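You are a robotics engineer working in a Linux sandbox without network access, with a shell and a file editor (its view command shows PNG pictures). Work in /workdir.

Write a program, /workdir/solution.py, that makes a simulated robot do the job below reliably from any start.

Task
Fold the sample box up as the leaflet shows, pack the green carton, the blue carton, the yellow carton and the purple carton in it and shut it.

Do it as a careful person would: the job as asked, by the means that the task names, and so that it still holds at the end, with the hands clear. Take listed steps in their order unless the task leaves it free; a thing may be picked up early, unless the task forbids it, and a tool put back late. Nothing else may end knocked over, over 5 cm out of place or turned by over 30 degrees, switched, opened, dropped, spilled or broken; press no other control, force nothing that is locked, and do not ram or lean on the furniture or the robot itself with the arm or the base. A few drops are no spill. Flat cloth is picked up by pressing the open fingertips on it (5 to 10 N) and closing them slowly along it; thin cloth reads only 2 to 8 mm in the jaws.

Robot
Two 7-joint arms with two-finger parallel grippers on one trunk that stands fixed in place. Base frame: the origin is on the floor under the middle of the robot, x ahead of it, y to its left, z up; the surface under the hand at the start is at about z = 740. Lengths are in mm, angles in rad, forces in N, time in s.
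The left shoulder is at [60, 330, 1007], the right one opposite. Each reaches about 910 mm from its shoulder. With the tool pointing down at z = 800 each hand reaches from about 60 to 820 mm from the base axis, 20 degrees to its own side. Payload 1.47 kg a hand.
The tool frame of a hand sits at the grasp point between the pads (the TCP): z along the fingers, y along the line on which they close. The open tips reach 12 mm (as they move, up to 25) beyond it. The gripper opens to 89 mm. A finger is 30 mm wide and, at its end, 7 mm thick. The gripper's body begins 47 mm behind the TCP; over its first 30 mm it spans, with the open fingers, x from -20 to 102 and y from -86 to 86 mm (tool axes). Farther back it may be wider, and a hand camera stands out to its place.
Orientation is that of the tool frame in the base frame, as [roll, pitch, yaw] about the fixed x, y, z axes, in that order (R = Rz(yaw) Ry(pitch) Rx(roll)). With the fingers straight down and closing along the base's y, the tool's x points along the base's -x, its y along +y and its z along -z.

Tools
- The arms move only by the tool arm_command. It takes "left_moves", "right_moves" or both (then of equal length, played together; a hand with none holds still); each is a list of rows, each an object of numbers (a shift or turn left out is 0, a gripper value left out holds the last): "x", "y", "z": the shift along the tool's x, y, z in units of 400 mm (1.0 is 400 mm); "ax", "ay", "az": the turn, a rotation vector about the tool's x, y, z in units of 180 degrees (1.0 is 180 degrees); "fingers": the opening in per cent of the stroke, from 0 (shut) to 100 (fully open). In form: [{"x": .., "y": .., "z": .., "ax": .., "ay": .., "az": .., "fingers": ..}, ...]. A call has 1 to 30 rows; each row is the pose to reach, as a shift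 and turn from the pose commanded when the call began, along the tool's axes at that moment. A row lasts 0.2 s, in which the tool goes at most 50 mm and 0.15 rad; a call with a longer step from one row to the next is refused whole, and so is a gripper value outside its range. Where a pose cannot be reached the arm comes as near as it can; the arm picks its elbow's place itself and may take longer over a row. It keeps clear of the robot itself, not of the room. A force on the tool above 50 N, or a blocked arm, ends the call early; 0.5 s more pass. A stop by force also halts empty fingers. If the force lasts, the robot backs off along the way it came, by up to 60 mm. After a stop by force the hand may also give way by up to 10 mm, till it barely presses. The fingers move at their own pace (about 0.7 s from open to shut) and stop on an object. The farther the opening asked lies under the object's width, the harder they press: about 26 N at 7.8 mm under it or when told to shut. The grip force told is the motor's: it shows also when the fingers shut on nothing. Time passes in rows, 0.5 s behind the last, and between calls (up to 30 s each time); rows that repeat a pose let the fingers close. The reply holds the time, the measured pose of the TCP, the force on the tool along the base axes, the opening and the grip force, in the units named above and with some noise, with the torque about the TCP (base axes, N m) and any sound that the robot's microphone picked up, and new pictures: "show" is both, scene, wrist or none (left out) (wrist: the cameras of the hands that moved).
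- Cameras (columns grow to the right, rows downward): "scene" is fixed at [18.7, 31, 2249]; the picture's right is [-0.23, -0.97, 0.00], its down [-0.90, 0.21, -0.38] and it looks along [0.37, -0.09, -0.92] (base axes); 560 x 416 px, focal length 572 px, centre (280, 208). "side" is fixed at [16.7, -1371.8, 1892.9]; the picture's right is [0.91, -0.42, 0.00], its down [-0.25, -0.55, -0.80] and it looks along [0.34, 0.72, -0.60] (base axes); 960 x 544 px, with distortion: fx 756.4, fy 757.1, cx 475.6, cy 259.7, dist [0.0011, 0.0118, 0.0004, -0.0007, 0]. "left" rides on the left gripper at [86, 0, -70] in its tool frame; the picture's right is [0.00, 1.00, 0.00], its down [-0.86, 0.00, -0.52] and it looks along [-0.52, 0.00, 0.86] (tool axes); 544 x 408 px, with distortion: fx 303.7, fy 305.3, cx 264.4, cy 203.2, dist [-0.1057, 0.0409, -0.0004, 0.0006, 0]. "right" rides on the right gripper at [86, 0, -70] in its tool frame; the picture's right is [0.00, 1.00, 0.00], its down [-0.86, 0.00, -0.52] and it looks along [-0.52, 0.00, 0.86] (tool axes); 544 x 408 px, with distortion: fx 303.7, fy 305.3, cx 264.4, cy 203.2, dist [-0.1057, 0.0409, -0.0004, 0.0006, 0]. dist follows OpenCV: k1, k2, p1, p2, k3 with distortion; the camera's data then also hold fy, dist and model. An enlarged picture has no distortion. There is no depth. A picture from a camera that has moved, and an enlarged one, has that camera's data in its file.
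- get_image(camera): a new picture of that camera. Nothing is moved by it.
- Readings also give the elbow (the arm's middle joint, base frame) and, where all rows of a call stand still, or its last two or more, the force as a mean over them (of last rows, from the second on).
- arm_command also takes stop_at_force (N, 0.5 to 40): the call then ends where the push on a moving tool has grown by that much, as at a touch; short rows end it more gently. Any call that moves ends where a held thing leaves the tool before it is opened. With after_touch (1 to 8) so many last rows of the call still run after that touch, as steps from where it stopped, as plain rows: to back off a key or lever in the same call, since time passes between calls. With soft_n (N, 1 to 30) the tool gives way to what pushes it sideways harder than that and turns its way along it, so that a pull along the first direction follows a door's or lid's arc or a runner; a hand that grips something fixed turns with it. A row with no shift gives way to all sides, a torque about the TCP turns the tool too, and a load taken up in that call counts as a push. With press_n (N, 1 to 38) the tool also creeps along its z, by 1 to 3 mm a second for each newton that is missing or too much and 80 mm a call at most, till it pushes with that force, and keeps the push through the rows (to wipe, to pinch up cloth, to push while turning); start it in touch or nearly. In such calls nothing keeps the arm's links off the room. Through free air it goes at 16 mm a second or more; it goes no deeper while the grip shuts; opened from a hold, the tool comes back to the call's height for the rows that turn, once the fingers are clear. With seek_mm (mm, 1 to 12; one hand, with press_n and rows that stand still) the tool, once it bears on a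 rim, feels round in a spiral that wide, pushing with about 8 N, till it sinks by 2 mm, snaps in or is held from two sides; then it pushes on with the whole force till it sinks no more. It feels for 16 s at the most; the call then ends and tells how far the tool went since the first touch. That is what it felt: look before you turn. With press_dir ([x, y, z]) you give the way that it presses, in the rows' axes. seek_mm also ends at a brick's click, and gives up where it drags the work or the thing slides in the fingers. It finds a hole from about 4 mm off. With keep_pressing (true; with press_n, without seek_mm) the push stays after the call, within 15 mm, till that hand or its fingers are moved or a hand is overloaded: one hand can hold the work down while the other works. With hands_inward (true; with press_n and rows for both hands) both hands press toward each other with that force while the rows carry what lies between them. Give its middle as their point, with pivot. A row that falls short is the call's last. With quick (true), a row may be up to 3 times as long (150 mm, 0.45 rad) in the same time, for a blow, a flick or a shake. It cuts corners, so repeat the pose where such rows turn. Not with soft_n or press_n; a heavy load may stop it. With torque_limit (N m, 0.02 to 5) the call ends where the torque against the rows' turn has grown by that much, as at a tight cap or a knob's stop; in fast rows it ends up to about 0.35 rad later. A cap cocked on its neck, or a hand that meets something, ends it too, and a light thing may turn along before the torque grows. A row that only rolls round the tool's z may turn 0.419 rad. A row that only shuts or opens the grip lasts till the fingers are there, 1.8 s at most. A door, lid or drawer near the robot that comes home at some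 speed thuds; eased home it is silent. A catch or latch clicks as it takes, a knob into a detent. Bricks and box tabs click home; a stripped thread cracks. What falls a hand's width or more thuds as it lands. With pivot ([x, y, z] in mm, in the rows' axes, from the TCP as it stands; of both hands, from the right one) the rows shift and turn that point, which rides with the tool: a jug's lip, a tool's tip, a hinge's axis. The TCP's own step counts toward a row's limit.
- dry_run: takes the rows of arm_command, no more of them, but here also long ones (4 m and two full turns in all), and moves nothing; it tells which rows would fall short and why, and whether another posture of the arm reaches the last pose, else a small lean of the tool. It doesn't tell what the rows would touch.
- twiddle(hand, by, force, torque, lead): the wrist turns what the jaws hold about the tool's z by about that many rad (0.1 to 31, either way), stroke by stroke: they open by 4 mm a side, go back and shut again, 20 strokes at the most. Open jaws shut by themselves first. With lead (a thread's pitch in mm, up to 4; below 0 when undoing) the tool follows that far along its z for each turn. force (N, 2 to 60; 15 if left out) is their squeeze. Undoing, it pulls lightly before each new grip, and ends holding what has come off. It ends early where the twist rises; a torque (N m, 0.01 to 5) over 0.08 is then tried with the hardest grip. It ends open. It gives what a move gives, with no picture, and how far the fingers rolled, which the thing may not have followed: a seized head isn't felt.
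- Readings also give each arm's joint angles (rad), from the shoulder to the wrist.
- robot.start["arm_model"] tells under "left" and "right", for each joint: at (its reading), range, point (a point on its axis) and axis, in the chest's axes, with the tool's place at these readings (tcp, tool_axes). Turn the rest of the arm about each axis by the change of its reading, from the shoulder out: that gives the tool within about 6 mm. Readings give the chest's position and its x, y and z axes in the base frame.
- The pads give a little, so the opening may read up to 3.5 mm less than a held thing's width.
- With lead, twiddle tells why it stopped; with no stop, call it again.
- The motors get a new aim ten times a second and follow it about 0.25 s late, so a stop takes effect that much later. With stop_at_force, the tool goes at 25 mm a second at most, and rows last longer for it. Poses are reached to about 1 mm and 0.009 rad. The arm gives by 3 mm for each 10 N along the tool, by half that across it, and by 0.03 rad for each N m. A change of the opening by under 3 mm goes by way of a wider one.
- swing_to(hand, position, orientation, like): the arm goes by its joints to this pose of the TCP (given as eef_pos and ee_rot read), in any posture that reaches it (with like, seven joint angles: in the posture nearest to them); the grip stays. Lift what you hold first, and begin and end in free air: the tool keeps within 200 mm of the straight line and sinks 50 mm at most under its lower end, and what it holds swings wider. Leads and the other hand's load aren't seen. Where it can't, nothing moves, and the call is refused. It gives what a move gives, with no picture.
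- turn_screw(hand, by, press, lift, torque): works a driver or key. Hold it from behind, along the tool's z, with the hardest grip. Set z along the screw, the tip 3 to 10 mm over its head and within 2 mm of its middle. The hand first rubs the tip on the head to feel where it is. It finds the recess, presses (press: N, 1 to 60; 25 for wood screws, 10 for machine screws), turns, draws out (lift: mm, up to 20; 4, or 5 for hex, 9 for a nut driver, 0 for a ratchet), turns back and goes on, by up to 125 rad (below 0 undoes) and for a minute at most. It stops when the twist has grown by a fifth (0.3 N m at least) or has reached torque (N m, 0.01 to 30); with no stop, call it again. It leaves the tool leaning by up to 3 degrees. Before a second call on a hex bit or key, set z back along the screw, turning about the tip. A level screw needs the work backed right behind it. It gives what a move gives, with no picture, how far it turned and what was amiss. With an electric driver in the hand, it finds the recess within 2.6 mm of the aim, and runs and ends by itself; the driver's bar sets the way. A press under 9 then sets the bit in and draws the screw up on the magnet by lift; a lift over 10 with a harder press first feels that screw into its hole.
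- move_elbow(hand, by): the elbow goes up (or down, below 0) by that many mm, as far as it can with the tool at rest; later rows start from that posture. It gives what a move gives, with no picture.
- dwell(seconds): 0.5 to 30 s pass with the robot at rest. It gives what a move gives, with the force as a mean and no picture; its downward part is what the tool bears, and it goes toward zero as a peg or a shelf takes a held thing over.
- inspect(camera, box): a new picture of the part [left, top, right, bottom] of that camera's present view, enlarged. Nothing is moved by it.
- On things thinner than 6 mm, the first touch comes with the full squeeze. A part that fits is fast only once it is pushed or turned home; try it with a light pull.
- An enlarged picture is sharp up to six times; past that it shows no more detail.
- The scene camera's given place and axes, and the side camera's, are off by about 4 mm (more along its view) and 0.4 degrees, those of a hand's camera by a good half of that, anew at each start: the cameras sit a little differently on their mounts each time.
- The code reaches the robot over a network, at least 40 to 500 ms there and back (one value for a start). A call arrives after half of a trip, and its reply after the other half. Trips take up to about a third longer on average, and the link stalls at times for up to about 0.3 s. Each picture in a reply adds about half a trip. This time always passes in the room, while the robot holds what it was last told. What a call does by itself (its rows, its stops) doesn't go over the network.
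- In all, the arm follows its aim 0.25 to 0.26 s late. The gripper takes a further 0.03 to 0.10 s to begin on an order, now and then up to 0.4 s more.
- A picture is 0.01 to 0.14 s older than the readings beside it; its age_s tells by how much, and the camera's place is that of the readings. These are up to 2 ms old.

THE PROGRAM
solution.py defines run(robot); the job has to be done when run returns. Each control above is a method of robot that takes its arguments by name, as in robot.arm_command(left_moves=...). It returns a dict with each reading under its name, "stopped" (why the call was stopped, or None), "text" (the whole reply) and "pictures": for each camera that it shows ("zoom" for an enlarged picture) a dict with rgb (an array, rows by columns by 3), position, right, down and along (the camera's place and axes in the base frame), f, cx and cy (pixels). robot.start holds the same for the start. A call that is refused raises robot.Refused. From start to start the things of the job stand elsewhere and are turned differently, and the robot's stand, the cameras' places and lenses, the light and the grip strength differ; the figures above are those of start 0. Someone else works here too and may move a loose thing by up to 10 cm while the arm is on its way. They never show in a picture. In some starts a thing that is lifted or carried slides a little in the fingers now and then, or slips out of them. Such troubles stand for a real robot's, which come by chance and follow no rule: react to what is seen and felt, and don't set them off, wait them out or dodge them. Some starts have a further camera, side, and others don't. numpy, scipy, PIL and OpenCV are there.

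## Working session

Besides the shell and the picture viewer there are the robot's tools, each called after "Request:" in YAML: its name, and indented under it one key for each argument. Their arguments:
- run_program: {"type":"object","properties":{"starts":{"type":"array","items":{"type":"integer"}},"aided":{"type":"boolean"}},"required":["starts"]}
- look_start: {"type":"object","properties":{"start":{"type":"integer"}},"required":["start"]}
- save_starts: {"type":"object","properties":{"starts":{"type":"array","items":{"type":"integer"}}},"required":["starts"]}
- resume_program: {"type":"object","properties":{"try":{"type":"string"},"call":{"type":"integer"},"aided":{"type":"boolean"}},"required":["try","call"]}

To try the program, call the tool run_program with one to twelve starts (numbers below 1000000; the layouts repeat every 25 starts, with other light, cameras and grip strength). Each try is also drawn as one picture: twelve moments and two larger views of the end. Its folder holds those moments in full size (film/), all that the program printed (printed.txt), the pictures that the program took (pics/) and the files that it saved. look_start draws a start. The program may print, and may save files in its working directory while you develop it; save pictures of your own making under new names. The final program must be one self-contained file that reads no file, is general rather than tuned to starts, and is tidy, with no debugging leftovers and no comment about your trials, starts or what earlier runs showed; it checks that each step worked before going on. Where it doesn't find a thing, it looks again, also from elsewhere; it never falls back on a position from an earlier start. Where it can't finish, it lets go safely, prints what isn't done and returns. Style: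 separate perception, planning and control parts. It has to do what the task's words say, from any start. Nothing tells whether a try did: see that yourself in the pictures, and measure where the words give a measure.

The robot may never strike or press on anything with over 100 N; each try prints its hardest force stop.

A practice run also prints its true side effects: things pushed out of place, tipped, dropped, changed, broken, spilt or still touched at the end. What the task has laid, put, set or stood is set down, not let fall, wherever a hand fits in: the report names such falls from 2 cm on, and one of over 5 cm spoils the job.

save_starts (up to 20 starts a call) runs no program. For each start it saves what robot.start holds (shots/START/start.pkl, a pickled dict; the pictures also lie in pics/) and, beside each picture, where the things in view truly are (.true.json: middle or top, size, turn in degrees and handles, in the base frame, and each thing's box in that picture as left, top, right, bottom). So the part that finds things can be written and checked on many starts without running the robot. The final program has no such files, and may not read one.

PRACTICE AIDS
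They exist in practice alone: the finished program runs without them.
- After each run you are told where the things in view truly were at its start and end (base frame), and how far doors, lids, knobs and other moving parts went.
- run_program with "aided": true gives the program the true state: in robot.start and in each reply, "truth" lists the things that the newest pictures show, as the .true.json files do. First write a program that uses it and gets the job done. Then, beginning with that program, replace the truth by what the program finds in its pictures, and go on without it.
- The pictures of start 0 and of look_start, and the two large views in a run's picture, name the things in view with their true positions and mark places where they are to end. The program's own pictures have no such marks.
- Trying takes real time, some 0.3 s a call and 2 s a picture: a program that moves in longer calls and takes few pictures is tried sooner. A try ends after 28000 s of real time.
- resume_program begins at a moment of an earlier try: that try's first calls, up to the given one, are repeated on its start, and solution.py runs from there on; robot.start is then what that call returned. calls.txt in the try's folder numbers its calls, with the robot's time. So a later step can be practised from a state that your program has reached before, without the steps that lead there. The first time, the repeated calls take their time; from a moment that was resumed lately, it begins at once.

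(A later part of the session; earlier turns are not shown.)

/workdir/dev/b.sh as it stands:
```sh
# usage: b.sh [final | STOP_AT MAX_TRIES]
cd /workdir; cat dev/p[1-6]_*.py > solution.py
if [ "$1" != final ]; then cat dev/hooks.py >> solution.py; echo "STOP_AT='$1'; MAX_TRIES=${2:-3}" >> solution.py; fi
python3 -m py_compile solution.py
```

```bash
cd /workdir; sed -n '/STEP shut/,$p' runs/045_start0/log.txt | cut -c1-230;  sed -n '/STEP shut/,$p' runs/045_start21/log.txt | cut -c1-230
```

```text
 247   583 STEP shut  0
 248   586   . shut/retire  R tip [310.8  89.2 187.7] F [ 0.  -0.8  0.2] w 88.8 q [0.7 1.7 0.6]
 249   589   . retire/swing swing_to R tip [310.5  88.7 187.6] F [-0.2  0.4 -0.5] w 88.8 q [-0.   0.1 -0. ]
 250   596   . swing_over/travel  L tip [-34.  -86.6  51.1] F [-0.1 -0.2  0.2] w 0.2 q [-0.2 -1.6 -3.1] R tip [ 21.5 180.9  27.9] F [-0.2  0.4  0.1] w 79.9 q [0.8 0.  2. ]
 251   597   . swing_over/travel  L tip [-33.9 -86.6  51.2] F [ 0.2 -0.2  0.8] w 0.2 q [-0.2 -1.6 -3.1] R tip [ 21.5 181.   28.3] F [ 0.3 -0.3  0.5] w 79.9 q [0.8 0.  2. ]
 252   600   . shut/swing_over  L tip [-15.2 -77.3  22.6] F [ 0.7 -0.5 -0.3] w 0.2 q [-0.3 -2.1 -3.1] R tip [ 22.4 149.3  28.9] F [0.3 0.7 2.6] w 80.6 q [0.7 0.  2.1]
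 253   603   . shut/swing_over  R tip [ 22.   26.8 122.6] F [-0.  1.  1.] w 79.9 q [0.2 0.  2.2]
 254   606   . shut/swing_over  R tip [ 21.6 -36.6  93.8] F [ 0.3 -0.4  2.2] w 62.4 q [0.1 0.  2.3]
 255   608   . shut/swing_over  R tip [ 21.9 -51.6  69.4] F [0.4 0.5 1.6] w 62.4 q [0.1 0.1 2.4]
 256   614   . shut/back_up  L tip [-75.9 108.8  77.4] F [-1.  -0.7 -0.6] w 0.2 q [ 0.4 -0.2 -0.3]
 257   616   . shut/back_up  L tip [35.  87.4 13.2] F [ 0.5 -0.8 -0.8] w 0.2 q [ 0.6 -0.1 -0.3]
 258   618   . shut/back_up  L tip [33.6 75.1 14.8] F [-0.   0.7 -0.4] w 0.2 q [ 0.6 -0.1 -0.3]
 259   620   . shut/tuck  R tip [ 21.5 -42.1  67.6] F [-0.7  0.4  1. ] w 37.8 q [0.1 0.  2.6]
 260   622   . shut/tuck  L tip [32.1 77.1 15. ] F [ 1.9  7.2 -0.3] w 0.2 q [ 0.6 -0.1 -0.3] R tip [ 20.7 -25.4  61.3] F [-0.5 -7.8  5.3] w 40.6 q [0.1 0.  2.5]
 261   623   . shut/tuck  L tip [32.  77.1 15. ] F [ 0.8  7.5 -0.7] w 0.2 q [ 0.6 -0.1 -0.3] R tip [ 20.7 -23.   61.2] F [ 0.6 -6.6  3.4] w 40.1 q [0.1 0.  2.5]
 262   625   . shut/tuck  (l F [0.1 3.5 0.3]) R tip [ 20.7 -25.   52.2] F [-1.1 -3.2  2.1] w 38.8 q [ 0.1 -0.   2.7]
 262   625   ! stopped in row 5 (right hand): the held thing left the tool; the commanded pose is now the measured one
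 263   626   . shut/tuck  L tip [31.5 76.6 14.9] F [-1.6  5.8  0.2] w 0.2 q [ 0.6 -0.1 -0.3] (r F [ 0.8 -5.7  2.3])
 264   627   . shut/tuck  (l F [-0.6  6.1  0.5]) R tip [ 21.6 -24.9  47. ] F [-0.8 -5.   0.9] w 38.8 q [ 0.1 -0.1  2.9]
 265   628   . shut/tuck  L tip [32.2 76.  15.1] F [-1.9  5.5 -0.8] w 0.2 q [ 0.6 -0.1 -0.3] R tip [ 21.5 -24.2  47.2] F [ 1.1 -6.6  5.9] w 40.6 q [ 0.2 -0.   2.6]
 266   630   . shut/tuck  L tip [34.9 73.6 14.3] F [-0.7  1.1  0.4] w 0.2 q [ 0.6 -0.1 -0.3] R tip [ 21.7 -32.   46. ] F [-0.9  0.9  3.4] w 39.2 q [0.2 0.  2.5]
 267   631   . shut/tuck  L tip [34.4 74.  13.9] F [ 0.5  2.1 -0.1] w 0.2 q [ 0.6 -0.1 -0.3] R tip [ 22.9 -33.8  44.7] F [-0.3 -0.1  0.7] w 37.4 q [0.2 0.1 2.4]
 267   631   ! stopped in row 3 (right hand): the held thing left the tool; the commanded pose is now the measured one
 268   632   . shut/tuck  L tip [34.2 74.4 14.1] F [0.1 1.1 1.2] w 0.2 q [ 0.6 -0.1 -0.3] R tip [ 21.2 -37.8  44.6] F [-0.2  0.7  2.1] w 37.4 q [0.2 0.1 2.3]
 269   633   . shut/tuck  L tip [34.4 74.  14.2] F [-0.2  0.8  0.4] w 0.2 q [ 0.6 -0.1 -0.3] R tip [ 20.9 -38.8  43.4] F [0.4 0.7 2.8] w 37.4 q [0.3 0.1 2.1]
 270   638   . tuck/wait dwell 
 271   640   . shut/tuck  R tip [ 20.5 -39.   68.3] F [ 0.9  0.2 -0.2] w 37.7 q [0.3 0.1 2.1]
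 272   643   . shut/tuck  L tip [-194.4   74.5  164. ] F [ 0.1  0.7 -0.3] w 0.2 q [ 0.1 -0.3 -0.3]
 273   645   . shut/retire  L tip [-349.9   61.6  188.8] F [-0.2 -0.1 -0.5] w 89.0 q [-0.  -0.4  0. ]
 274   649   . sight/travel  R tip [180.4  -6.9 180.9] F [ 0.3 -0.8 -0.3] w 88.5 q [-0.8 -1.1 -0.1]
 275   649 SEE ok at 439 -15 266.8 moved [-4.8  1.9 -1. ] err [-1.6  0.2  0. ] n 228 sh 0.93 st 0.036 db 0.17 bw=85/86 lid=94/94 fl=53/85
 276   652   . shut/retire  R tip [309.8  98.5 187.3] F [-0.1 -0.7  0.7] w 88.5 q [ 0.  -1.1 -0. ]
 277   654   . retire/swing swing_to R tip [310.3  98.6 187.2] F [-0.6 -0.9 -0.2] w 88.5 q [ 0.  -1.1 -0. ]
 245   670 STEP shut  0
 246   674   . shut/retire  R tip [312.  200.1 186.7] F [-0.6  0.8  0.5] w 88.8 q [-0.   0.5  0. ]
 247   681   . swing_over/travel  L tip [-35.3 -87.8  52.2] F [-0.4 -0.3  0.6] w 0.0 q [-0.1 -0.1 -1.5] R tip [ 21.  181.4  29. ] F [ 1.1 -0.8 -0.4] w 80.2 q [0.6 0.5 2.3]
 248   682   . swing_over/travel  L tip [-35.4 -87.7  52.3] F [ 0.5 -0.1 -0.2] w 0.0 q [-0.1 -0.1 -1.5] R tip [ 21.1 181.1  29. ] F [-0.1 -0.  -0.3] w 80.2 q [0.6 0.5 2.3]
 249   686   . shut/swing_over  L tip [-14.8 -77.5  23.5] F [-0.1 -0.4  0.5] w 0.0 q [ 0.   0.3 -2. ] R tip [ 22.  149.2  29. ] F [-0.1  1.9  1.6] w 80.6 q [0.5 0.6 2.4]
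 250   689   . shut/swing_over  R tip [ 21.7  27.6 122.7] F [-0.3  0.1 -0.6] w 80.0 q [-0.1  0.7  2.3]
 251   692   . shut/swing_over  R tip [ 22.1 -36.1  93.9] F [-0.2  0.3  0.7] w 62.5 q [-0.2  0.8  2.3]
 252   695   . shut/swing_over  R tip [ 22.1 -50.6  69.9] F [ 0.4 -0.4  2.2] w 62.5 q [-0.2  0.8  2.4]
 253   702   . shut/back_up  L tip [-77.9 107.7  75.9] F [-0.6  0.8 -0.6] w 0.0 q [-0.8  2.   2.4]
 254   704   . shut/back_up  L tip [35.9 84.8 13.5] F [ 0.2 -0.9 -0.1] w 0.0 q [-0.9  2.2  2.5]
 255   706   . shut/back_up  L tip [32.6 76.3 15. ] F [-0.2 -0.1  0.5] w 0.0 q [-0.9  2.2  2.5]
 256   708   . shut/tuck  R tip [ 22.4 -42.1  67.1] F [-1.1 -0.7  1.3] w 37.6 q [-0.3  0.9  2.5]
 257   711   . shut/tuck  L tip [31.3 77.6 14.9] F [0.9 5.  0. ] w 0.0 q [-0.9  2.2  2.5] R tip [ 22.3 -25.2  60. ] F [-0.1 -6.1  2.7] w 38.6 q [-0.2  0.9  2.5]
 258   713   . shut/tuck  L tip [31.2 77.6 14.9] F [0.7 5.5 0.6] w 0.0 q [-0.9  2.2  2.5] R tip [ 22.3 -23.1  59.8] F [ 0.1 -6.5  2.9] w 38.6 q [-0.2  0.9  2.5]
 259   715   . shut/tuck  (l F [-0.1  4.6 -0.7]) R tip [ 21.9 -25.   46.4] F [-0.9 -6.3  1.2] w 38.6 q [-0.2  1.1  2.8]
 260   716   . shut/tuck  L tip [30.8 77.5 15. ] F [-0.2  5.2  0.5] w 0.0 q [-0.9  2.1  2.5] R tip [ 21.9 -25.4  46.6] F [ 1.4 -7.6  5.3] w 39.9 q [-0.1  1.   2.7]
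 261   718   . shut/tuck  L tip [32.4 76.2 15.1] F [-0.8 -0.3  0.5] w 0.0 q [-0.9  2.2  2.5] R tip [ 21.2 -31.8  45.7] F [-0.5  1.1  0.9] w 37.7 q [-0.1  1.   2.6]
 261   718   ! stopped in row 5 (right hand): the held thing left the tool; the commanded pose is now the measured one
 262   719   . shut/tuck  L tip [33.8 75.4 14.1] F [-0.1  1.6  1.3] w 0.0 q [-0.9  2.2  2.5] R tip [ 21.8 -35.1  44.6] F [-1.9  0.9  1.2] w 38.0 q [-0.1  1.   2.6]
 263   721   . shut/tuck  L tip [33.8 75.3 14. ] F [ 0.1  0.5 -0.2] w 0.0 q [-0.9  2.2  2.5] R tip [ 22.4 -38.9  43.3] F [-0.6  0.8  0.3] w 37.5 q [-0.   0.9  2.4]
 264   723   . shut/tuck  L tip [33.8 75.2 14. ] F [-0.6  0.8  0.7] w 0.0 q [-0.9  2.2  2.5] R tip [ 21.8 -38.4  42.8] F [-1.3  0.6  1.8] w 37.5 q [0.1 0.8 2.3]
 265   728   . tuck/wait dwell 
 266   730   . shut/tuck  R tip [ 21.8 -39.6  67.9] F [-0.3  0.5  1. ] w 37.5 q [0.  0.9 2.2]
 267   734   . shut/tuck  L tip [-195.5   75.8  164. ] F [ 0.7  1.1 -0.3] w 0.0 q [-0.6  1.7  2.3]
 268   736   . shut/retire  L tip [-347.6  194.8  187.6] F [-0.9 -0.5  0. ] w 88.8 q [-0.9  1.7  2.4]
 269   741   . retire/swing swing_to L tip [-347.1  195.8  187.4] F [-0.5  0.4  0. ] w 88.8 q [-0.   0.3  0. ]
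 270   746   . sight/travel  R tip [181.   15.5 180.8] F [0.1 0.1 0.2] w 88.8 q [-0.9 -0.6 -0.2]
 271   746 SEE ok at 320 -16 269.6 moved [-2.2  1.4 -0.1] err [-1.2  0.7  0.2] n 245 sh 0.97 st 0.017 db 0.17 bw=87/86 lid=92/94 fl=53/84 rs=97/90
 272   750   . shut/retire  R tip [312.  202.5 187.9] F [ 0.4 -0.1  0.4] w 88.8 q [-0.  -0.5  0. ]
```

```bash
cd /workdir; sh dev/b.sh '' 3
```

```text
(no output)
```

Request:
run_program:
  starts: [15,1,2,3,4,5,6,7,8,9,10,11]
  aided: true

```text
start 15: the program ran to its end; ended at 675 s after 300 calls; force stops 0; side effects: none; picture: runs/046_start15/film.png
truly, at the start (base frame, mm): sample box middle [600.0, -101.0, 742.0], turned -136.0 degrees; green carton middle [594.0, 247.0, 750.0], turned 14.0 degrees; sample box inside top [601.0, -102.0, 743.0], turned -136.0 degrees; blue carton middle [502.0, 130.0, 750.0], turned -5.0 degrees; yellow carton middle [457.0, -274.0, 750.0], turned -105.0 degrees; purple carton middle [789.0, -338.0, 750.0], turned 101.0 degrees; sample box right front ear middle [458.0, -132.0, 742.0], turned to -0.0 degrees (shut 90.0, open 0.0); sample box right side middle [511.0, -188.0, 742.0], turned to -0.0 degrees (shut 90.0, open 0.0); sample box right back ear middle [564.0, -242.0, 742.0], turned to 0.0 degrees (shut 90.0, open 0.0); sample box right lid wing middle [623.0, -289.0, 742.0], turned to 0.0 degrees (shut 90.0, open 0.0); sample box inner wall middle [518.0, -17.0, 742.0], turned to 0.0 degrees (shut 90.0, open 0.0); sample box front wall middle [547.0, -46.0, 742.0], turned to -0.0 degrees (shut 90.0, open 0.0); sample box wall top middle [532.0, -31.0, 742.0], turned to 0.0 degrees (shut 90.0, open 0.0); sample box back wall middle [654.0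, -156.0, 742.0], turned to -0.0 degrees (shut 90.0, open 0.0); sample box left front ear middle [635.0, 40.0, 742.0], turned to -0.0 degrees (shut 90.0, open 0.0)
truly, at the end (base frame, mm): sample box middle [482.0, -16.0, 741.0], turned -94.0 degrees; green carton middle [513.0, 29.0, 753.0], turned -5.0 degrees; sample box inside top [484.0, -16.0, 743.0], turned -94.0 degrees; blue carton middle [467.0, 33.0, 753.0], turned 175.0 degrees; yellow carton middle [507.0, -64.0, 753.0], turned 175.0 degrees; purple carton middle [462.0, -60.0, 753.0], turned -5.0 degrees; sample box right side middle [475.0, -122.0, 759.0], turned to 90.6 degrees (shut 90.0, open 0.0); sample box right lid wing middle [480.0, -118.0, 763.0], turned to 91.5 degrees (shut 90.0, open 0.0); sample box right back ear middle [531.0, -106.0, 759.0], turned to 90.8 degrees (shut 90.0, open 0.0); sample box left side middle [490.0, 90.0, 759.0], turned to 91.0 degrees (shut 90.0, open 0.0); sample box left lid wing middle [495.0, 84.0, 763.0], turned to 94.8 degrees (shut 90.0, open 0.0); sample box right front ear middle [420.0, -97.0, 759.0], turned to 89.4 degrees (shut 90.0, open 0.0); green plug middle [527.0, -582.0, 746.0], turned 177.0 degrees; sample box left back ear middle [544.0, 66.0, 758.0], turned to 89.2 degrees (shut 90.0, open 0.0); black plug middle [564.0, -582.0, 746.0], turned 177.0 degrees; sample box left front ear middle [433.0, 73.0, 758.0], turned to 89.4 degrees (shut 90.0, open 0.0)
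truly, parts that move: sample box right front ear turns from 90 (shut) to 0 (open) degrees: -0 at the start, -74.2 to 170.4 on the way, 89.4 at the end; sample box right side turns from 90 (shut) to 0 (open) degrees: -0 at the start, -0 to 159 on the way, 90.6 at the end; sample box right back ear turns from 90 (shut) to 0 (open) degrees: 0 at the start, -74.2 to 172 on the way, 90.8 at the end; sample box right lid wing turns from 90 (shut) to 0 (open) degrees: 0 at the start, 0 to 155.7 on the way, 91.5 at the end; sample box inner wall turns from 90 (shut) to 0 (open) degrees: 0 at the start, -0.2 to 110.4 on the way, 88.3 at the end; sample box front wall turns from 90 (shut) to 0 (open) degrees: -0 at the start, -0 to 92 on the way, 89.1 at the end; sample box wall top turns from 90 (shut) to 0 (open) degrees: 0 at the start, -0.4 to 98.5 on the way, 90.5 at the end; sample box back wall turns from 90 (shut) to 0 (open) degrees: -0 at the start, -0 to 90.8 on the way, 86.5 at the end
 setback the fingers came down on something
retry pack green 1 t 464.2
The box is folded, packed and shut.

start 1: the program ran to its end; ended at 407 s after 184 calls; force stops 0; side effects: none; picture: runs/046_start1/film.png
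truly, at the start (base frame, mm): sample box middle [497.0, -16.0, 742.0], turned -104.0 degrees; green carton middle [589.0, 359.0, 750.0], turned 60.0 degrees; sample box inside top [499.0, -16.0, 743.0], turned -104.0 degrees; blue carton middle [499.0, 359.0, 750.0], turned -24.0 degrees; yellow carton middle [444.0, -201.0, 750.0], turned -6.0 degrees; purple carton middle [636.0, -271.0, 750.0], turned 81.0 degrees; sample box left front ear middle [452.0, 123.0, 742.0], turned to -0.0 degrees (shut 90.0, open 0.0); sample box left side middle [527.0, 105.0, 742.0], turned to -0.0 degrees (shut 90.0, open 0.0); sample box left back ear middle [600.0, 86.0, 742.0], turned to 0.0 degrees (shut 90.0, open 0.0); sample box right side middle [467.0, -136.0, 742.0], turned to -0.0 degrees (shut 90.0, open 0.0); sample box right front ear middle [393.0, -118.0, 742.0], turned to -0.0 degrees (shut 90.0, open 0.0); sample box wall top middle [402.0, 8.0, 742.0], turned to 0.0 degrees (shut 90.0, open 0.0); sample box inner wall middle [382.0, 12.0, 742.0], turned to 0.0 degrees (shut 90.0, open 0.0); sample box front wall middle [422.0, 3.0, 742.0], turned to -0.0 degrees (shut 90.0, open 0.0); sample box right back ear middle [541.0, -154.0, 742.0], turned to 0.0 degrees (shut 90.0, open 0.0); sample box left lid wing middle [670.0, 60.0, 742.0], turned to 0.0 degrees (shut 90.0, open 0.0)
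truly, at the end (base frame, mm): sample box middle [441.0, -20.0, 741.0], turned -94.0 degrees; green carton middle [589.0, 359.0, 750.0], turned 60.0 degrees; sample box inside top [443.0, -20.0, 743.0], turned -94.0 degrees; blue carton middle [499.0, 359.0, 750.0], turned -24.0 degrees; yellow carton middle [440.0, -260.0, 750.0], turned 90.0 degrees; purple carton middle [636.0, -271.0, 750.0], turned 81.0 degrees; black plug middle [514.0, -482.0, 746.0], turned 177.0 degrees; green plug middle [477.0, -482.0, 746.0], turned 177.0 degrees; blue plug middle [551.0, -494.0, 746.0], turned 177.0 degrees; yellow plug middle [588.0, -506.0, 746.0], turned 177.0 degrees; red plug middle [440.0, -506.0, 746.0], turned 177.0 degrees; sample box right lid wing middle [582.0, -146.0, 742.0], turned to 0.0 degrees (shut 90.0, open 0.0); white plug middle [403.0, -494.0, 746.0], turned 177.0 degrees; sample box right side middle [433.0, -126.0, 759.0], turned to 92.5 degrees (shut 90.0, open 0.0); sample box right back ear middle [490.0, -110.0, 758.0], turned to 90.6 degrees (shut 90.0, open 0.0); sample box left side middle [449.0, 85.0, 759.0], turned to 92.6 degrees (shut 90.0, open 0.0)
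truly, parts that move: sample box left front ear turns from 90 (shut) to 0 (open) degrees: -0 at the start, -75.4 to 171.2 on the way, 88.5 at the end; sample box left side turns from 90 (shut) to 0 (open) degrees: -0 at the start, -0.1 to 159.3 on the way, 92.6 at the end; sample box left back ear turns from 90 (shut) to 0 (open) degrees: 0 at the start, -75.3 to 171.6 on the way, 90.5 at the end; sample box right side turns from 90 (shut) to 0 (open) degrees: -0 at the start, -0 to 159.6 on the way, 92.5 at the end; sample box right front ear turns from 90 (shut) to 0 (open) degrees: -0 at the start, -76.4 to 171.2 on the way, 88.5 at the end; sample box wall top turns from 90 (shut) to 0 (open) degrees: 0 at the start, -0.2 to 98.5 on the way, 31 at the end; sample box inner wall turns from 90 (shut) to 0 (open) degrees: 0 at the start, -0.8 to 111.1 on the way, 34.8 at the end; sample box front wall turns from 90 (shut) to 0 (open) degrees: -0 at the start, -0 to 91.9 on the way, 40.7 at the end
retry fold_front  1 t 287.6
retry fold_front  2 t 362.2
Could not roll the front wall into its slots: it was not seen to work.
Not done: roll the front wall into its slots; fold the back wall up; fold the flap; fold the right wing; fold the left wing; pack the green carton; pack the blue carton; pack the yellow carton; pack the purple carton; shut the lid.

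start 2: the program ran to its end; ended at 45 s after 31 calls; force stops 0; side effects: none; picture: runs/046_start2/film.png
truly, at the start (base frame, mm): sample box middle [499.0, 14.0, 742.0], turned -168.0 degrees; green carton middle [355.0, 225.0, 750.0], turned -40.0 degrees; sample box inside top [500.0, 12.0, 743.0], turned -168.0 degrees; blue carton middle [450.0, 253.0, 750.0], turned -64.0 degrees; yellow carton middle [604.0, -256.0, 750.0], turned -156.0 degrees; purple carton middle [437.0, -400.0, 750.0], turned -165.0 degrees; sample box lid flap middle [544.0, -197.0, 742.0], turned to -0.0 degrees (shut 90.0, open 0.0); sample box lid middle [530.0, -131.0, 742.0], turned to 0.0 degrees (shut 90.0, open 0.0); sample box right front ear middle [362.0, 64.0, 742.0], turned to -0.0 degrees (shut 90.0, open 0.0); sample box left lid wing middle [642.0, -110.0, 742.0], turned to 0.0 degrees (shut 90.0, open 0.0); sample box right lid wing middle [418.0, -157.0, 742.0], turned to 0.0 degrees (shut 90.0, open 0.0); sample box inner wall middle [475.0, 129.0, 742.0], turned to 0.0 degrees (shut 90.0, open 0.0); sample box wall top middle [479.0, 109.0, 742.0], turned to 0.0 degrees (shut 90.0, open 0.0); sample box front wall middle [483.0, 89.0, 742.0], turned to -0.0 degrees (shut 90.0, open 0.0); yellow plug middle [488.0, -556.0, 746.0], turned 177.0 degrees; blue plug middle [451.0, -544.0, 746.0], turned 177.0 degrees
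truly, at the end (base frame, mm): sample box middle [499.0, 14.0, 742.0], turned -168.0 degrees; green carton middle [355.0, 225.0, 750.0], turned -40.0 degrees; sample box inside top [500.0, 12.0, 743.0], turned -168.0 degrees; blue carton middle [450.0, 253.0, 750.0], turned -64.0 degrees; yellow carton middle [604.0, -256.0, 750.0], turned -156.0 degrees; purple carton middle [437.0, -400.0, 750.0], turned -165.0 degrees; sample box lid flap middle [544.0, -197.0, 742.0], turned to -0.0 degrees (shut 90.0, open 0.0); sample box lid middle [530.0, -131.0, 742.0], turned to 0.0 degrees (shut 90.0, open 0.0); sample box right lid wing middle [418.0, -157.0, 742.0], turned to 0.0 degrees (shut 90.0, open 0.0); sample box inner wall middle [475.0, 129.0, 742.0], turned to 0.0 degrees (shut 90.0, open 0.0); sample box wall top middle [479.0, 109.0, 742.0], turned to 0.0 degrees (shut 90.0, open 0.0); blue plug middle [451.0, -544.0, 746.0], turned 177.0 degrees; black plug middle [414.0, -532.0, 746.0], turned 177.0 degrees; yellow plug middle [488.0, -556.0, 746.0], turned 177.0 degrees; sample box left front ear middle [605.0, 115.0, 742.0], turned to -0.0 degrees (shut 90.0, open 0.0); sample box front wall middle [483.0, 89.0, 742.0], turned to -0.0 degrees (shut 90.0, open 0.0)
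truly, parts that move: sample box lid flap turns from 90 (shut) to 0 (open) degrees: -0 at the start, -0 to -0 on the way, -0 at the end; sample box lid turns from 90 (shut) to 0 (open) degrees: 0 at the start, 0 to 0 on the way, 0 at the end; sample box right front ear turns from 90 (shut) to 0 (open) degrees: -0 at the start, -0 to -0 on the way, -0 at the end; sample box left lid wing turns from 90 (shut) to 0 (open) degrees: 0 at the start, 0 to 0 on the way, 0 at the end; sample box right lid wing turns from 90 (shut) to 0 (open) degrees: 0 at the start, 0 to 0 on the way, 0 at the end; sample box inner wall turns from 90 (shut) to 0 (open) degrees: 0 at the start, 0 to 0 on the way, 0 at the end; sample box wall top turns from 90 (shut) to 0 (open) degrees: 0 at the start, 0 to 0 on the way, 0 at the end; sample box front wall turns from 90 (shut) to 0 (open) degrees: -0 at the start, -0 to -0 on the way, -0 at the end
 setback the edge of the bench was not found
retry take_stock  1 t 18.9
 setback the edge of the bench was not found
retry take_stock  2 t 30.8
 setback the edge of the bench was not found
Could not find the box and the cartons: the edge of the bench was not found.
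Not done: find the box and the cartons; lay the blank out at the front of the bench; fold the right side up; fold the left side up; fold the left ears in; fold the right ears in; roll the front wall into its slots; fold the back wall up; fold the flap; fold the right wing; fold the left wing; pack the green carton; pack the blue carton; pack the yellow carton; pack the purple carton; shut the lid.

start 3: the program ran to its end; ended at 669 s after 303 calls; force stops 0; side effects: none; picture: runs/046_start3/film.png
truly, at the start (base frame, mm): sample box middle [452.0, 17.0, 742.0], turned -110.0 degrees; green carton middle [474.0, 304.0, 750.0], turned -178.0 degrees; sample box inside top [454.0, 16.0, 743.0], turned -110.0 degrees; blue carton middle [613.0, 238.0, 750.0], turned -61.0 degrees; yellow carton middle [584.0, -167.0, 753.0], turned -137.0 degrees; purple carton middle [642.0, -291.0, 750.0], turned -169.0 degrees; sample box right back ear middle [481.0, -125.0, 742.0], turned to 0.0 degrees (shut 90.0, open 0.0); sample box right side middle [409.0, -100.0, 742.0], turned to -0.0 degrees (shut 90.0, open 0.0); sample box right lid wing middle [554.0, -142.0, 741.0], turned to -0.1 degrees (shut 90.0, open 0.0); sample box right front ear middle [337.0, -73.0, 742.0], turned to -0.0 degrees (shut 90.0, open 0.0); sample box back wall middle [524.0, -10.0, 742.0], turned to -0.0 degrees (shut 90.0, open 0.0); sample box lid middle [591.0, -34.0, 742.0], turned to -0.0 degrees (shut 90.0, open 0.0); sample box front wall middle [380.0, 43.0, 742.0], turned to 0.0 degrees (shut 90.0, open 0.0); sample box wall top middle [361.0, 51.0, 742.0], turned to 0.0 degrees (shut 90.0, open 0.0); sample box left front ear middle [423.0, 160.0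, 742.0], turned to 0.0 degrees (shut 90.0, open 0.0); sample box inner wall middle [341.0, 58.0, 742.0], turned to 0.0 degrees (shut 90.0, open 0.0)
truly, at the end (base frame, mm): sample box middle [403.0, -18.0, 741.0], turned -92.0 degrees; green carton middle [431.0, 27.0, 753.0], turned 178.0 degrees; sample box inside top [405.0, -18.0, 743.0], turned -92.0 degrees; blue carton middle [385.0, 28.0, 753.0], turned 178.0 degrees; yellow carton middle [427.0, -67.0, 753.0], turned 177.0 degrees; purple carton middle [380.0, -65.0, 753.0], turned 178.0 degrees; black plug middle [464.0, -482.0, 746.0], turned 177.0 degrees; blue plug middle [501.0, -494.0, 746.0], turned 177.0 degrees; yellow plug middle [538.0, -506.0, 746.0], turned 177.0 degrees; green plug middle [427.0, -482.0, 746.0], turned 177.0 degrees; red plug middle [390.0, -506.0, 746.0], turned 177.0 degrees; sample box right back ear middle [455.0, -107.0, 759.0], turned to 90.4 degrees (shut 90.0, open 0.0); sample box right lid wing middle [404.0, -120.0, 765.0], turned to 92.6 degrees (shut 90.0, open 0.0); sample box right side middle [399.0, -125.0, 759.0], turned to 90.5 degrees (shut 90.0, open 0.0); white plug middle [353.0, -494.0, 746.0], turned 177.0 degrees; sample box left lid wing middle [412.0, 83.0, 765.0], turned to 90.2 degrees (shut 90.0, open 0.0)
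truly, parts that move: sample box right back ear turns from 90 (shut) to 0 (open) degrees: 0 at the start, -76.6 to 172 on the way, 90.4 at the end; sample box right side turns from 90 (shut) to 0 (open) degrees: -0 at the start, -0.1 to 159.7 on the way, 90.5 at the end; sample box right lid wing turns from 90 (shut) to 0 (open) degrees: -0.1 at the start, -0.1 to 157.5 on the way, 92.6 at the end; sample box right front ear turns from 90 (shut) to 0 (open) degrees: -0 at the start, -76.7 to 172 on the way, 89.4 at the end; sample box back wall turns from 90 (shut) to 0 (open) degrees: -0 at the start, -0 to 90.7 on the way, 86.2 at the end; sample box lid turns from 90 (shut) to 0 (open) degrees: -0 at the start, -0.2 to 92.7 on the way, 92.7 at the end; sample box front wall turns from 90 (shut) to 0 (open) degrees: 0 at the start, 0 to 91.9 on the way, 89.1 at the end; sample box wall top turns from 90 (shut) to 0 (open) degrees: 0 at the start, 0 to 98.5 on the way, 92.8 at the end
 setback stopped in row 8 (right hand): the held thing left the tool; the commanded pose is now the measured one
retry pack purple 1 t 555.9
 setback the carton is not in the fingers
retry pack purple 2 t 573.2
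The box is folded, packed and shut.

start 4: the program ran to its end; ended at 695 s after 307 calls; force stops 0; side effects: none; picture: runs/046_start4/film.png
truly, at the start (base frame, mm): sample box middle [509.0, 84.0, 742.0], turned 106.0 degrees; green carton middle [356.0, 209.0, 750.0], turned -44.0 degrees; sample box inside top [507.0, 83.0, 743.0], turned 106.0 degrees; blue carton middle [564.0, 355.0, 750.0], turned 145.0 degrees; yellow carton middle [319.0, -161.0, 750.0], turned -156.0 degrees; purple carton middle [355.0, -285.0, 750.0], turned 162.0 degrees; sample box right back ear middle [401.0, 181.0, 742.0], turned to 0.0 degrees (shut 90.0, open 0.0); sample box right side middle [474.0, 203.0, 742.0], turned to -0.0 degrees (shut 90.0, open 0.0); sample box right lid wing middle [332.0, 151.0, 742.0], turned to 0.0 degrees (shut 90.0, open 0.0); sample box right front ear middle [548.0, 224.0, 742.0], turned to -0.0 degrees (shut 90.0, open 0.0); sample box back wall middle [435.0, 62.0, 742.0], turned to -0.0 degrees (shut 90.0, open 0.0); sample box left lid wing middle [397.0, -69.0, 742.0], turned to 0.0 degrees (shut 90.0, open 0.0); sample box left back ear middle [471.0, -56.0, 742.0], turned to 0.0 degrees (shut 90.0, open 0.0); sample box lid middle [367.0, 42.0, 742.0], turned to 0.0 degrees (shut 90.0, open 0.0); sample box front wall middle [582.0, 106.0, 742.0], turned to -0.0 degrees (shut 90.0, open 0.0); sample box left side middle [544.0, -35.0, 742.0], turned to -0.0 degrees (shut 90.0, open 0.0)
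truly, at the end (base frame, mm): sample box middle [365.0, -19.0, 741.0], turned -92.0 degrees; green carton middle [394.0, 26.0, 753.0], turned 178.0 degrees; sample box inside top [366.0, -19.0, 743.0], turned -92.0 degrees; blue carton middle [347.0, 28.0, 753.0], turned -2.0 degrees; yellow carton middle [388.0, -67.0, 753.0], turned 178.0 degrees; purple carton middle [340.0, -66.0, 753.0], turned 178.0 degrees; blue plug middle [451.0, -494.0, 746.0], turned 177.0 degrees; yellow plug middle [488.0, -506.0, 746.0], turned 177.0 degrees; black plug middle [414.0, -482.0, 746.0], turned 177.0 degrees; green plug middle [377.0, -482.0, 746.0], turned 177.0 degrees; sample box right back ear middle [417.0, -107.0, 759.0], turned to 90.6 degrees (shut 90.0, open 0.0); sample box right lid wing middle [366.0, -120.0, 763.0], turned to 94.3 degrees (shut 90.0, open 0.0); sample box right side middle [361.0, -125.0, 759.0], turned to 90.6 degrees (shut 90.0, open 0.0); red plug middle [340.0, -506.0, 746.0], turned 177.0 degrees; sample box left back ear middle [424.0, 65.0, 759.0], turned to 89.2 degrees (shut 90.0, open 0.0); white plug middle [303.0, -494.0, 746.0], turned 177.0 degrees
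truly, parts that move: sample box right back ear turns from 90 (shut) to 0 (open) degrees: 0 at the start, -78.9 to 171 on the way, 90.6 at the end; sample box right side turns from 90 (shut) to 0 (open) degrees: -0 at the start, -0.1 to 160.5 on the way, 90.6 at the end; sample box right lid wing turns from 90 (shut) to 0 (open) degrees: 0 at the start, 0 to 160.3 on the way, 94.3 at the end; sample box right front ear turns from 90 (shut) to 0 (open) degrees: -0 at the start, -78.9 to 171.7 on the way, 89.4 at the end; sample box back wall turns from 90 (shut) to 0 (open) degrees: -0 at the start, -0 to 90.8 on the way, 86.4 at the end; sample box left lid wing turns from 90 (shut) to 0 (open) degrees: 0 at the start, 0 to 157.2 on the way, 92.4 at the end; sample box left back ear turns from 90 (shut) to 0 (open) degrees: 0 at the start, -77.6 to 170.1 on the way, 89.2 at the end; sample box lid turns from 90 (shut) to 0 (open) degrees: 0 at the start, -0.1 to 94.2 on the way, 94.2 at the end
The box is folded, packed and shut.

start 5: the program ran to its end; ended at 772 s after 332 calls; force stops 1, the hardest at 50 N; side effects: none; picture: runs/046_start5/film.png
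truly, at the start (base frame, mm): sample box middle [640.0, 69.0, 742.0], turned 125.0 degrees; green carton middle [774.0, 256.0, 750.0], turned -131.0 degrees; sample box inside top [639.0, 68.0, 743.0], turned 125.0 degrees; blue carton middle [490.0, 219.0, 750.0], turned -8.0 degrees; yellow carton middle [615.0, -331.0, 750.0], turned 86.0 degrees; purple carton middle [719.0, -234.0, 750.0], turned 11.0 degrees; sample box right back ear middle [507.0, 128.0, 742.0], turned to 0.0 degrees (shut 90.0, open 0.0); sample box right lid wing middle [451.0, 78.0, 742.0], turned to 0.0 degrees (shut 90.0, open 0.0); sample box right side middle [569.0, 171.0, 742.0], turned to -0.0 degrees (shut 90.0, open 0.0); red plug middle [490.0, -506.0, 746.0], turned 177.0 degrees; white plug middle [453.0, -494.0, 746.0], turned 177.0 degrees; sample box lid middle [518.0, -15.0, 742.0], turned to 0.0 degrees (shut 90.0, open 0.0); sample box back wall middle [577.0, 25.0, 742.0], turned to -0.0 degrees (shut 90.0, open 0.0); green plug middle [527.0, -482.0, 746.0], turned 177.0 degrees; sample box right front ear middle [633.0, 215.0, 742.0], turned to -0.0 degrees (shut 90.0, open 0.0); sample box lid flap middle [463.0, -54.0, 742.0], turned to -0.0 degrees (shut 90.0, open 0.0)
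truly, at the end (base frame, mm): sample box middle [448.0, -18.0, 741.0], turned -100.0 degrees; green carton middle [482.0, 23.0, 753.0], turned 169.0 degrees; sample box inside top [450.0, -19.0, 743.0], turned -100.0 degrees; blue carton middle [435.0, 30.0, 753.0], turned 170.0 degrees; yellow carton middle [464.0, -69.0, 753.0], turned -16.0 degrees; purple carton middle [421.0, -60.0, 753.0], turned -10.0 degrees; sample box right lid wing middle [538.0, -139.0, 813.0], turned to 87.3 degrees (shut 90.0, open 0.0); green plug middle [527.0, -482.0, 746.0], turned 177.0 degrees; black plug middle [564.0, -482.0, 746.0], turned 177.0 degrees; white plug middle [453.0, -494.0, 746.0], turned 177.0 degrees; red plug middle [490.0, -506.0, 746.0], turned 177.0 degrees; blue plug middle [601.0, -494.0, 746.0], turned 177.0 degrees; sample box right back ear middle [488.0, -113.0, 758.0], turned to 90.7 degrees (shut 90.0, open 0.0); sample box right side middle [430.0, -123.0, 759.0], turned to 90.9 degrees (shut 90.0, open 0.0); yellow plug middle [638.0, -506.0, 746.0], turned 177.0 degrees; sample box left lid wing middle [574.0, 62.0, 813.0], turned to 94.1 degrees (shut 90.0, open 0.0)
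truly, parts that move: sample box right back ear turns from 90 (shut) to 0 (open) degrees: 0 at the start, -75.8 to 171 on the way, 90.7 at the end; sample box right lid wing turns from 90 (shut) to 0 (open) degrees: 0 at the start, 0 to 159.3 on the way, 87.3 at the end; sample box right side turns from 90 (shut) to 0 (open) degrees: -0 at the start, -0 to 159.5 on the way, 90.9 at the end; sample box lid turns from 90 (shut) to 0 (open) degrees: 0 at the start, -0.1 to 98.1 on the way, 67.5 at the end; sample box back wall turns from 90 (shut) to 0 (open) degrees: -0 at the start, -0 to 77.1 on the way, 51.9 at the end; sample box right front ear turns from 90 (shut) to 0 (open) degrees: -0 at the start, -75.8 to 171 on the way, 89.4 at the end; sample box lid flap turns from 90 (shut) to 0 (open) degrees: -0 at the start, -13.6 to 102.3 on the way, 54.2 at the end; sample box left lid wing turns from 90 (shut) to 0 (open) degrees: 0 at the start, 0 to 160 on the way, 94.1 at the end
 setback stopped in row 1 (left hand): the force on the tool passed its limit at 50 N (the readings are from after the stop); the commanded pose is now the measured one
retry fold_back  1 t 402.9
 setback the lid is caught on its way down
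retry shut  1 t 710.0
 setback the lid is caught on its way down
retry shut  2 t 741.3
 setback the lid is caught on its way down
Could not shut the lid: the lid is caught on its way down.
Not done: shut the lid.

start 6: the program ran to its end; ended at 233 s after 108 calls; force stops 0; side effects: none; picture: runs/046_start6/film.png
truly, at the start (base frame, mm): sample box middle [509.0, 2.0, 742.0], turned 87.0 degrees; green carton middle [382.0, 224.0, 750.0], turned 72.0 degrees; sample box inside top [508.0, 2.0, 743.0], turned 87.0 degrees; blue carton middle [493.0, 257.0, 750.0], turned -120.0 degrees; yellow carton middle [569.0, -295.0, 750.0], turned 54.0 degrees; purple carton middle [478.0, -194.0, 750.0], turned -120.0 degrees; sample box right back ear middle [440.0, 130.0, 742.0], turned to 0.0 degrees (shut 90.0, open 0.0); sample box left lid wing middle [353.0, -104.0, 742.0], turned to 0.0 degrees (shut 90.0, open 0.0); sample box right lid wing middle [365.0, 125.0, 742.0], turned to 0.0 degrees (shut 90.0, open 0.0); sample box left back ear middle [427.0, -117.0, 742.0], turned to 0.0 degrees (shut 90.0, open 0.0); sample box right side middle [516.0, 126.0, 742.0], turned to -0.0 degrees (shut 90.0, open 0.0); sample box left side middle [503.0, -122.0, 742.0], turned to -0.0 degrees (shut 90.0, open 0.0); sample box lid middle [361.0, 10.0, 742.0], turned to 0.0 degrees (shut 90.0, open 0.0); sample box back wall middle [433.0, 7.0, 742.0], turned to -0.0 degrees (shut 90.0, open 0.0); sample box right front ear middle [593.0, 122.0, 742.0], turned to -0.0 degrees (shut 90.0, open 0.0); sample box lid flap middle [294.0, 14.0, 742.0], turned to -0.0 degrees (shut 90.0, open 0.0)
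truly, at the end (base frame, mm): sample box middle [431.0, -47.0, 742.0], turned -41.0 degrees; green carton middle [361.0, 241.0, 750.0], turned 0.0 degrees; sample box inside top [432.0, -46.0, 743.0], turned -41.0 degrees; blue carton middle [490.0, 272.0, 750.0], turned -90.0 degrees; yellow carton middle [569.0, -295.0, 750.0], turned 54.0 degrees; purple carton middle [452.0, -271.0, 750.0], turned -90.0 degrees; sample box right front ear middle [474.0, -186.0, 742.0], turned to 0.1 degrees (shut 90.0, open 0.0); black plug middle [464.0, -482.0, 746.0], turned 177.0 degrees; blue plug middle [501.0, -494.0, 746.0], turned 177.0 degrees; yellow plug middle [538.0, -506.0, 746.0], turned 177.0 degrees; green plug middle [427.0, -482.0, 746.0], turned 177.0 degrees; sample box right side middle [525.0, -128.0, 742.0], turned to 0.4 degrees (shut 90.0, open 0.0); sample box left lid wing middle [443.0, 142.0, 742.0], turned to 0.5 degrees (shut 90.0, open 0.0); red plug middle [390.0, -506.0, 746.0], turned 177.0 degrees; sample box lid flap middle [572.0, 116.0, 741.0], turned to -0.0 degrees (shut 90.0, open 0.0); white plug middle [353.0, -494.0, 746.0], turned 177.0 degrees
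truly, parts that move: sample box right back ear turns from 90 (shut) to 0 (open) degrees: 0 at the start, 0 to 0.1 on the way, 0.1 at the end; sample box left lid wing turns from 90 (shut) to 0 (open) degrees: 0 at the start, 0 to 0.5 on the way, 0.5 at the end; sample box right lid wing turns from 90 (shut) to 0 (open) degrees: 0 at the start, -0.1 to 0.1 on the way, 0.1 at the end; sample box left back ear turns from 90 (shut) to 0 (open) degrees: 0 at the start, 0 to 0.2 on the way, 0.2 at the end; sample box right side turns from 90 (shut) to 0 (open) degrees: -0 at the start, -0 to 0.5 on the way, 0.4 at the end; sample box left side turns from 90 (shut) to 0 (open) degrees: -0 at the start, -0 to 0.3 on the way, 0.3 at the end; sample box lid turns from 90 (shut) to 0 (open) degrees: 0 at the start, 0 to 0.1 on the way, -0 at the end; sample box back wall turns from 90 (shut) to 0 (open) degrees: -0 at the start, -0 to 0.1 on the way, 0 at the end
 setback the box is not where it was
retry lay_out  1 t 108.5
 setback the box is not between the hands
retry lay_out  2 t 165.0
 setback the box is not where it was
Could not lay the blank out at the front of the bench: the box is not where it was.
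Not done: lay the blank out at the front of the bench; fold the right side up; fold the left side up; fold the left ears in; fold the right ears in; roll the front wall into its slots; fold the back wall up; fold the flap; fold the right wing; fold the left wing; pack the green carton; pack the blue carton; pack the yellow carton; pack the purple carton; shut the lid.

start 7: the program ran to its end; ended at 816 s after 319 calls; force stops 0; side effects: none; picture: runs/046_start7/film.png
truly, at the start (base frame, mm): sample box middle [591.0, 56.0, 742.0], turned 109.0 degrees; green carton middle [636.0, 253.0, 750.0], turned -13.0 degrees; sample box inside top [590.0, 56.0, 743.0], turned 109.0 degrees; blue carton middle [477.0, 309.0, 750.0], turned 62.0 degrees; yellow carton middle [491.0, -197.0, 750.0], turned 11.0 degrees; purple carton middle [729.0, -212.0, 750.0], turned -141.0 degrees; sample box right back ear middle [480.0, 149.0, 742.0], turned to 0.0 degrees (shut 90.0, open 0.0); sample box right lid wing middle [412.0, 117.0, 742.0], turned to 0.0 degrees (shut 90.0, open 0.0); sample box right side middle [552.0, 174.0, 742.0], turned to -0.0 degrees (shut 90.0, open 0.0); sample box left lid wing middle [486.0, -100.0, 742.0], turned to 0.0 degrees (shut 90.0, open 0.0); sample box lid middle [451.0, 9.0, 742.0], turned to 0.0 degrees (shut 90.0, open 0.0); sample box back wall middle [519.0, 32.0, 742.0], turned to -0.0 degrees (shut 90.0, open 0.0); sample box left back ear middle [559.0, -85.0, 742.0], turned to 0.0 degrees (shut 90.0, open 0.0); sample box lid flap middle [387.0, -13.0, 742.0], turned to -0.0 degrees (shut 90.0, open 0.0); sample box right front ear middle [625.0, 198.0, 742.0], turned to -0.0 degrees (shut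 90.0, open 0.0); sample box left side middle [631.0, -61.0, 742.0], turned to -0.0 degrees (shut 90.0, open 0.0)
truly, at the end (base frame, mm): sample box middle [479.0, -19.0, 741.0], turned -93.0 degrees; green carton middle [509.0, 26.0, 753.0], turned 177.0 degrees; sample box inside top [481.0, -19.0, 743.0], turned -93.0 degrees; blue carton middle [461.0, 28.0, 753.0], turned -3.0 degrees; yellow carton middle [499.0, -68.0, 753.0], turned -4.0 degrees; purple carton middle [454.0, -67.0, 753.0], turned 177.0 degrees; green plug middle [527.0, -482.0, 746.0], turned 177.0 degrees; black plug middle [564.0, -482.0, 746.0], turned 177.0 degrees; white plug middle [453.0, -494.0, 746.0], turned 177.0 degrees; red plug middle [490.0, -506.0, 746.0], turned 177.0 degrees; blue plug middle [601.0, -494.0, 746.0], turned 177.0 degrees; sample box right lid wing middle [478.0, -120.0, 764.0], turned to 91.7 degrees (shut 90.0, open 0.0); sample box right side middle [473.0, -125.0, 759.0], turned to 90.2 degrees (shut 90.0, open 0.0); sample box right back ear middle [529.0, -108.0, 759.0], turned to 91.0 degrees (shut 90.0, open 0.0); yellow plug middle [638.0, -506.0, 746.0], turned 177.0 degrees; sample box left side middle [485.0, 87.0, 759.0], turned to 91.7 degrees (shut 90.0, open 0.0)
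truly, parts that move: sample box right back ear turns from 90 (shut) to 0 (open) degrees: 0 at the start, -74.4 to 171.5 on the way, 91 at the end; sample box right lid wing turns from 90 (shut) to 0 (open) degrees: 0 at the start, 0 to 155.7 on the way, 91.7 at the end; sample box right side turns from 90 (shut) to 0 (open) degrees: -0 at the start, -0.1 to 159 on the way, 90.2 at the end; sample box left lid wing turns from 90 (shut) to 0 (open) degrees: 0 at the start, 0 to 158.3 on the way, 92.9 at the end; sample box lid turns from 90 (shut) to 0 (open) degrees: 0 at the start, -0.2 to 93.9 on the way, 93.9 at the end; sample box back wall turns from 90 (shut) to 0 (open) degrees: -0 at the start, -0 to 90.7 on the way, 86.4 at the end; sample box left back ear turns from 90 (shut) to 0 (open) degrees: 0 at the start, -75 to 168.9 on the way, 89.3 at the end; sample box lid flap turns from 90 (shut) to 0 (open) degrees: -0 at the start, -8.2 to 115.9 on the way, 85 at the end
The box is folded, packed and shut.

start 8: the program ran to its end; ended at 707 s after 310 calls; force stops 0; side effects: none; picture: runs/046_start8/film.png
truly, at the start (base frame, mm): sample box middle [444.0, 73.0, 741.0], turned -71.0 degrees; green carton middle [402.0, 367.0, 750.0], turned 86.0 degrees; sample box inside top [445.0, 74.0, 743.0], turned -71.0 degrees; blue carton middle [546.0, 334.0, 750.0], turned -12.0 degrees; yellow carton middle [351.0, -163.0, 750.0], turned 176.0 degrees; purple carton middle [544.0, -171.0, 750.0], turned 76.0 degrees; sample box left back ear middle [475.0, 215.0, 741.0], turned to 0.0 degrees (shut 90.0, open 0.0); sample box left lid wing middle [549.0, 231.0, 741.0], turned to 0.0 degrees (shut 90.0, open 0.0); sample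 box left side middle [403.0, 191.0, 741.0], turned to 0.0 degrees (shut 90.0, open 0.0); sample box left front ear middle [331.0, 165.0, 741.0], turned to 0.0 degrees (shut 90.0, open 0.0); sample box back wall middle [516.0, 98.0, 741.0], turned to -0.0 degrees (shut 90.0, open 0.0); sample box lid middle [584.0, 122.0, 741.0], turned to -0.0 degrees (shut 90.0, open 0.0); sample box right front ear middle [412.0, -69.0, 741.0], turned to 0.0 degrees (shut 90.0, open 0.0); sample box lid flap middle [647.0, 144.0, 741.0], turned to 0.0 degrees (shut 90.0, open 0.0); sample box front wall middle [371.0, 48.0, 741.0], turned to -0.0 degrees (shut 90.0, open 0.0); sample box right side middle [484.0, -44.0, 741.0], turned to 0.0 degrees (shut 90.0, open 0.0)
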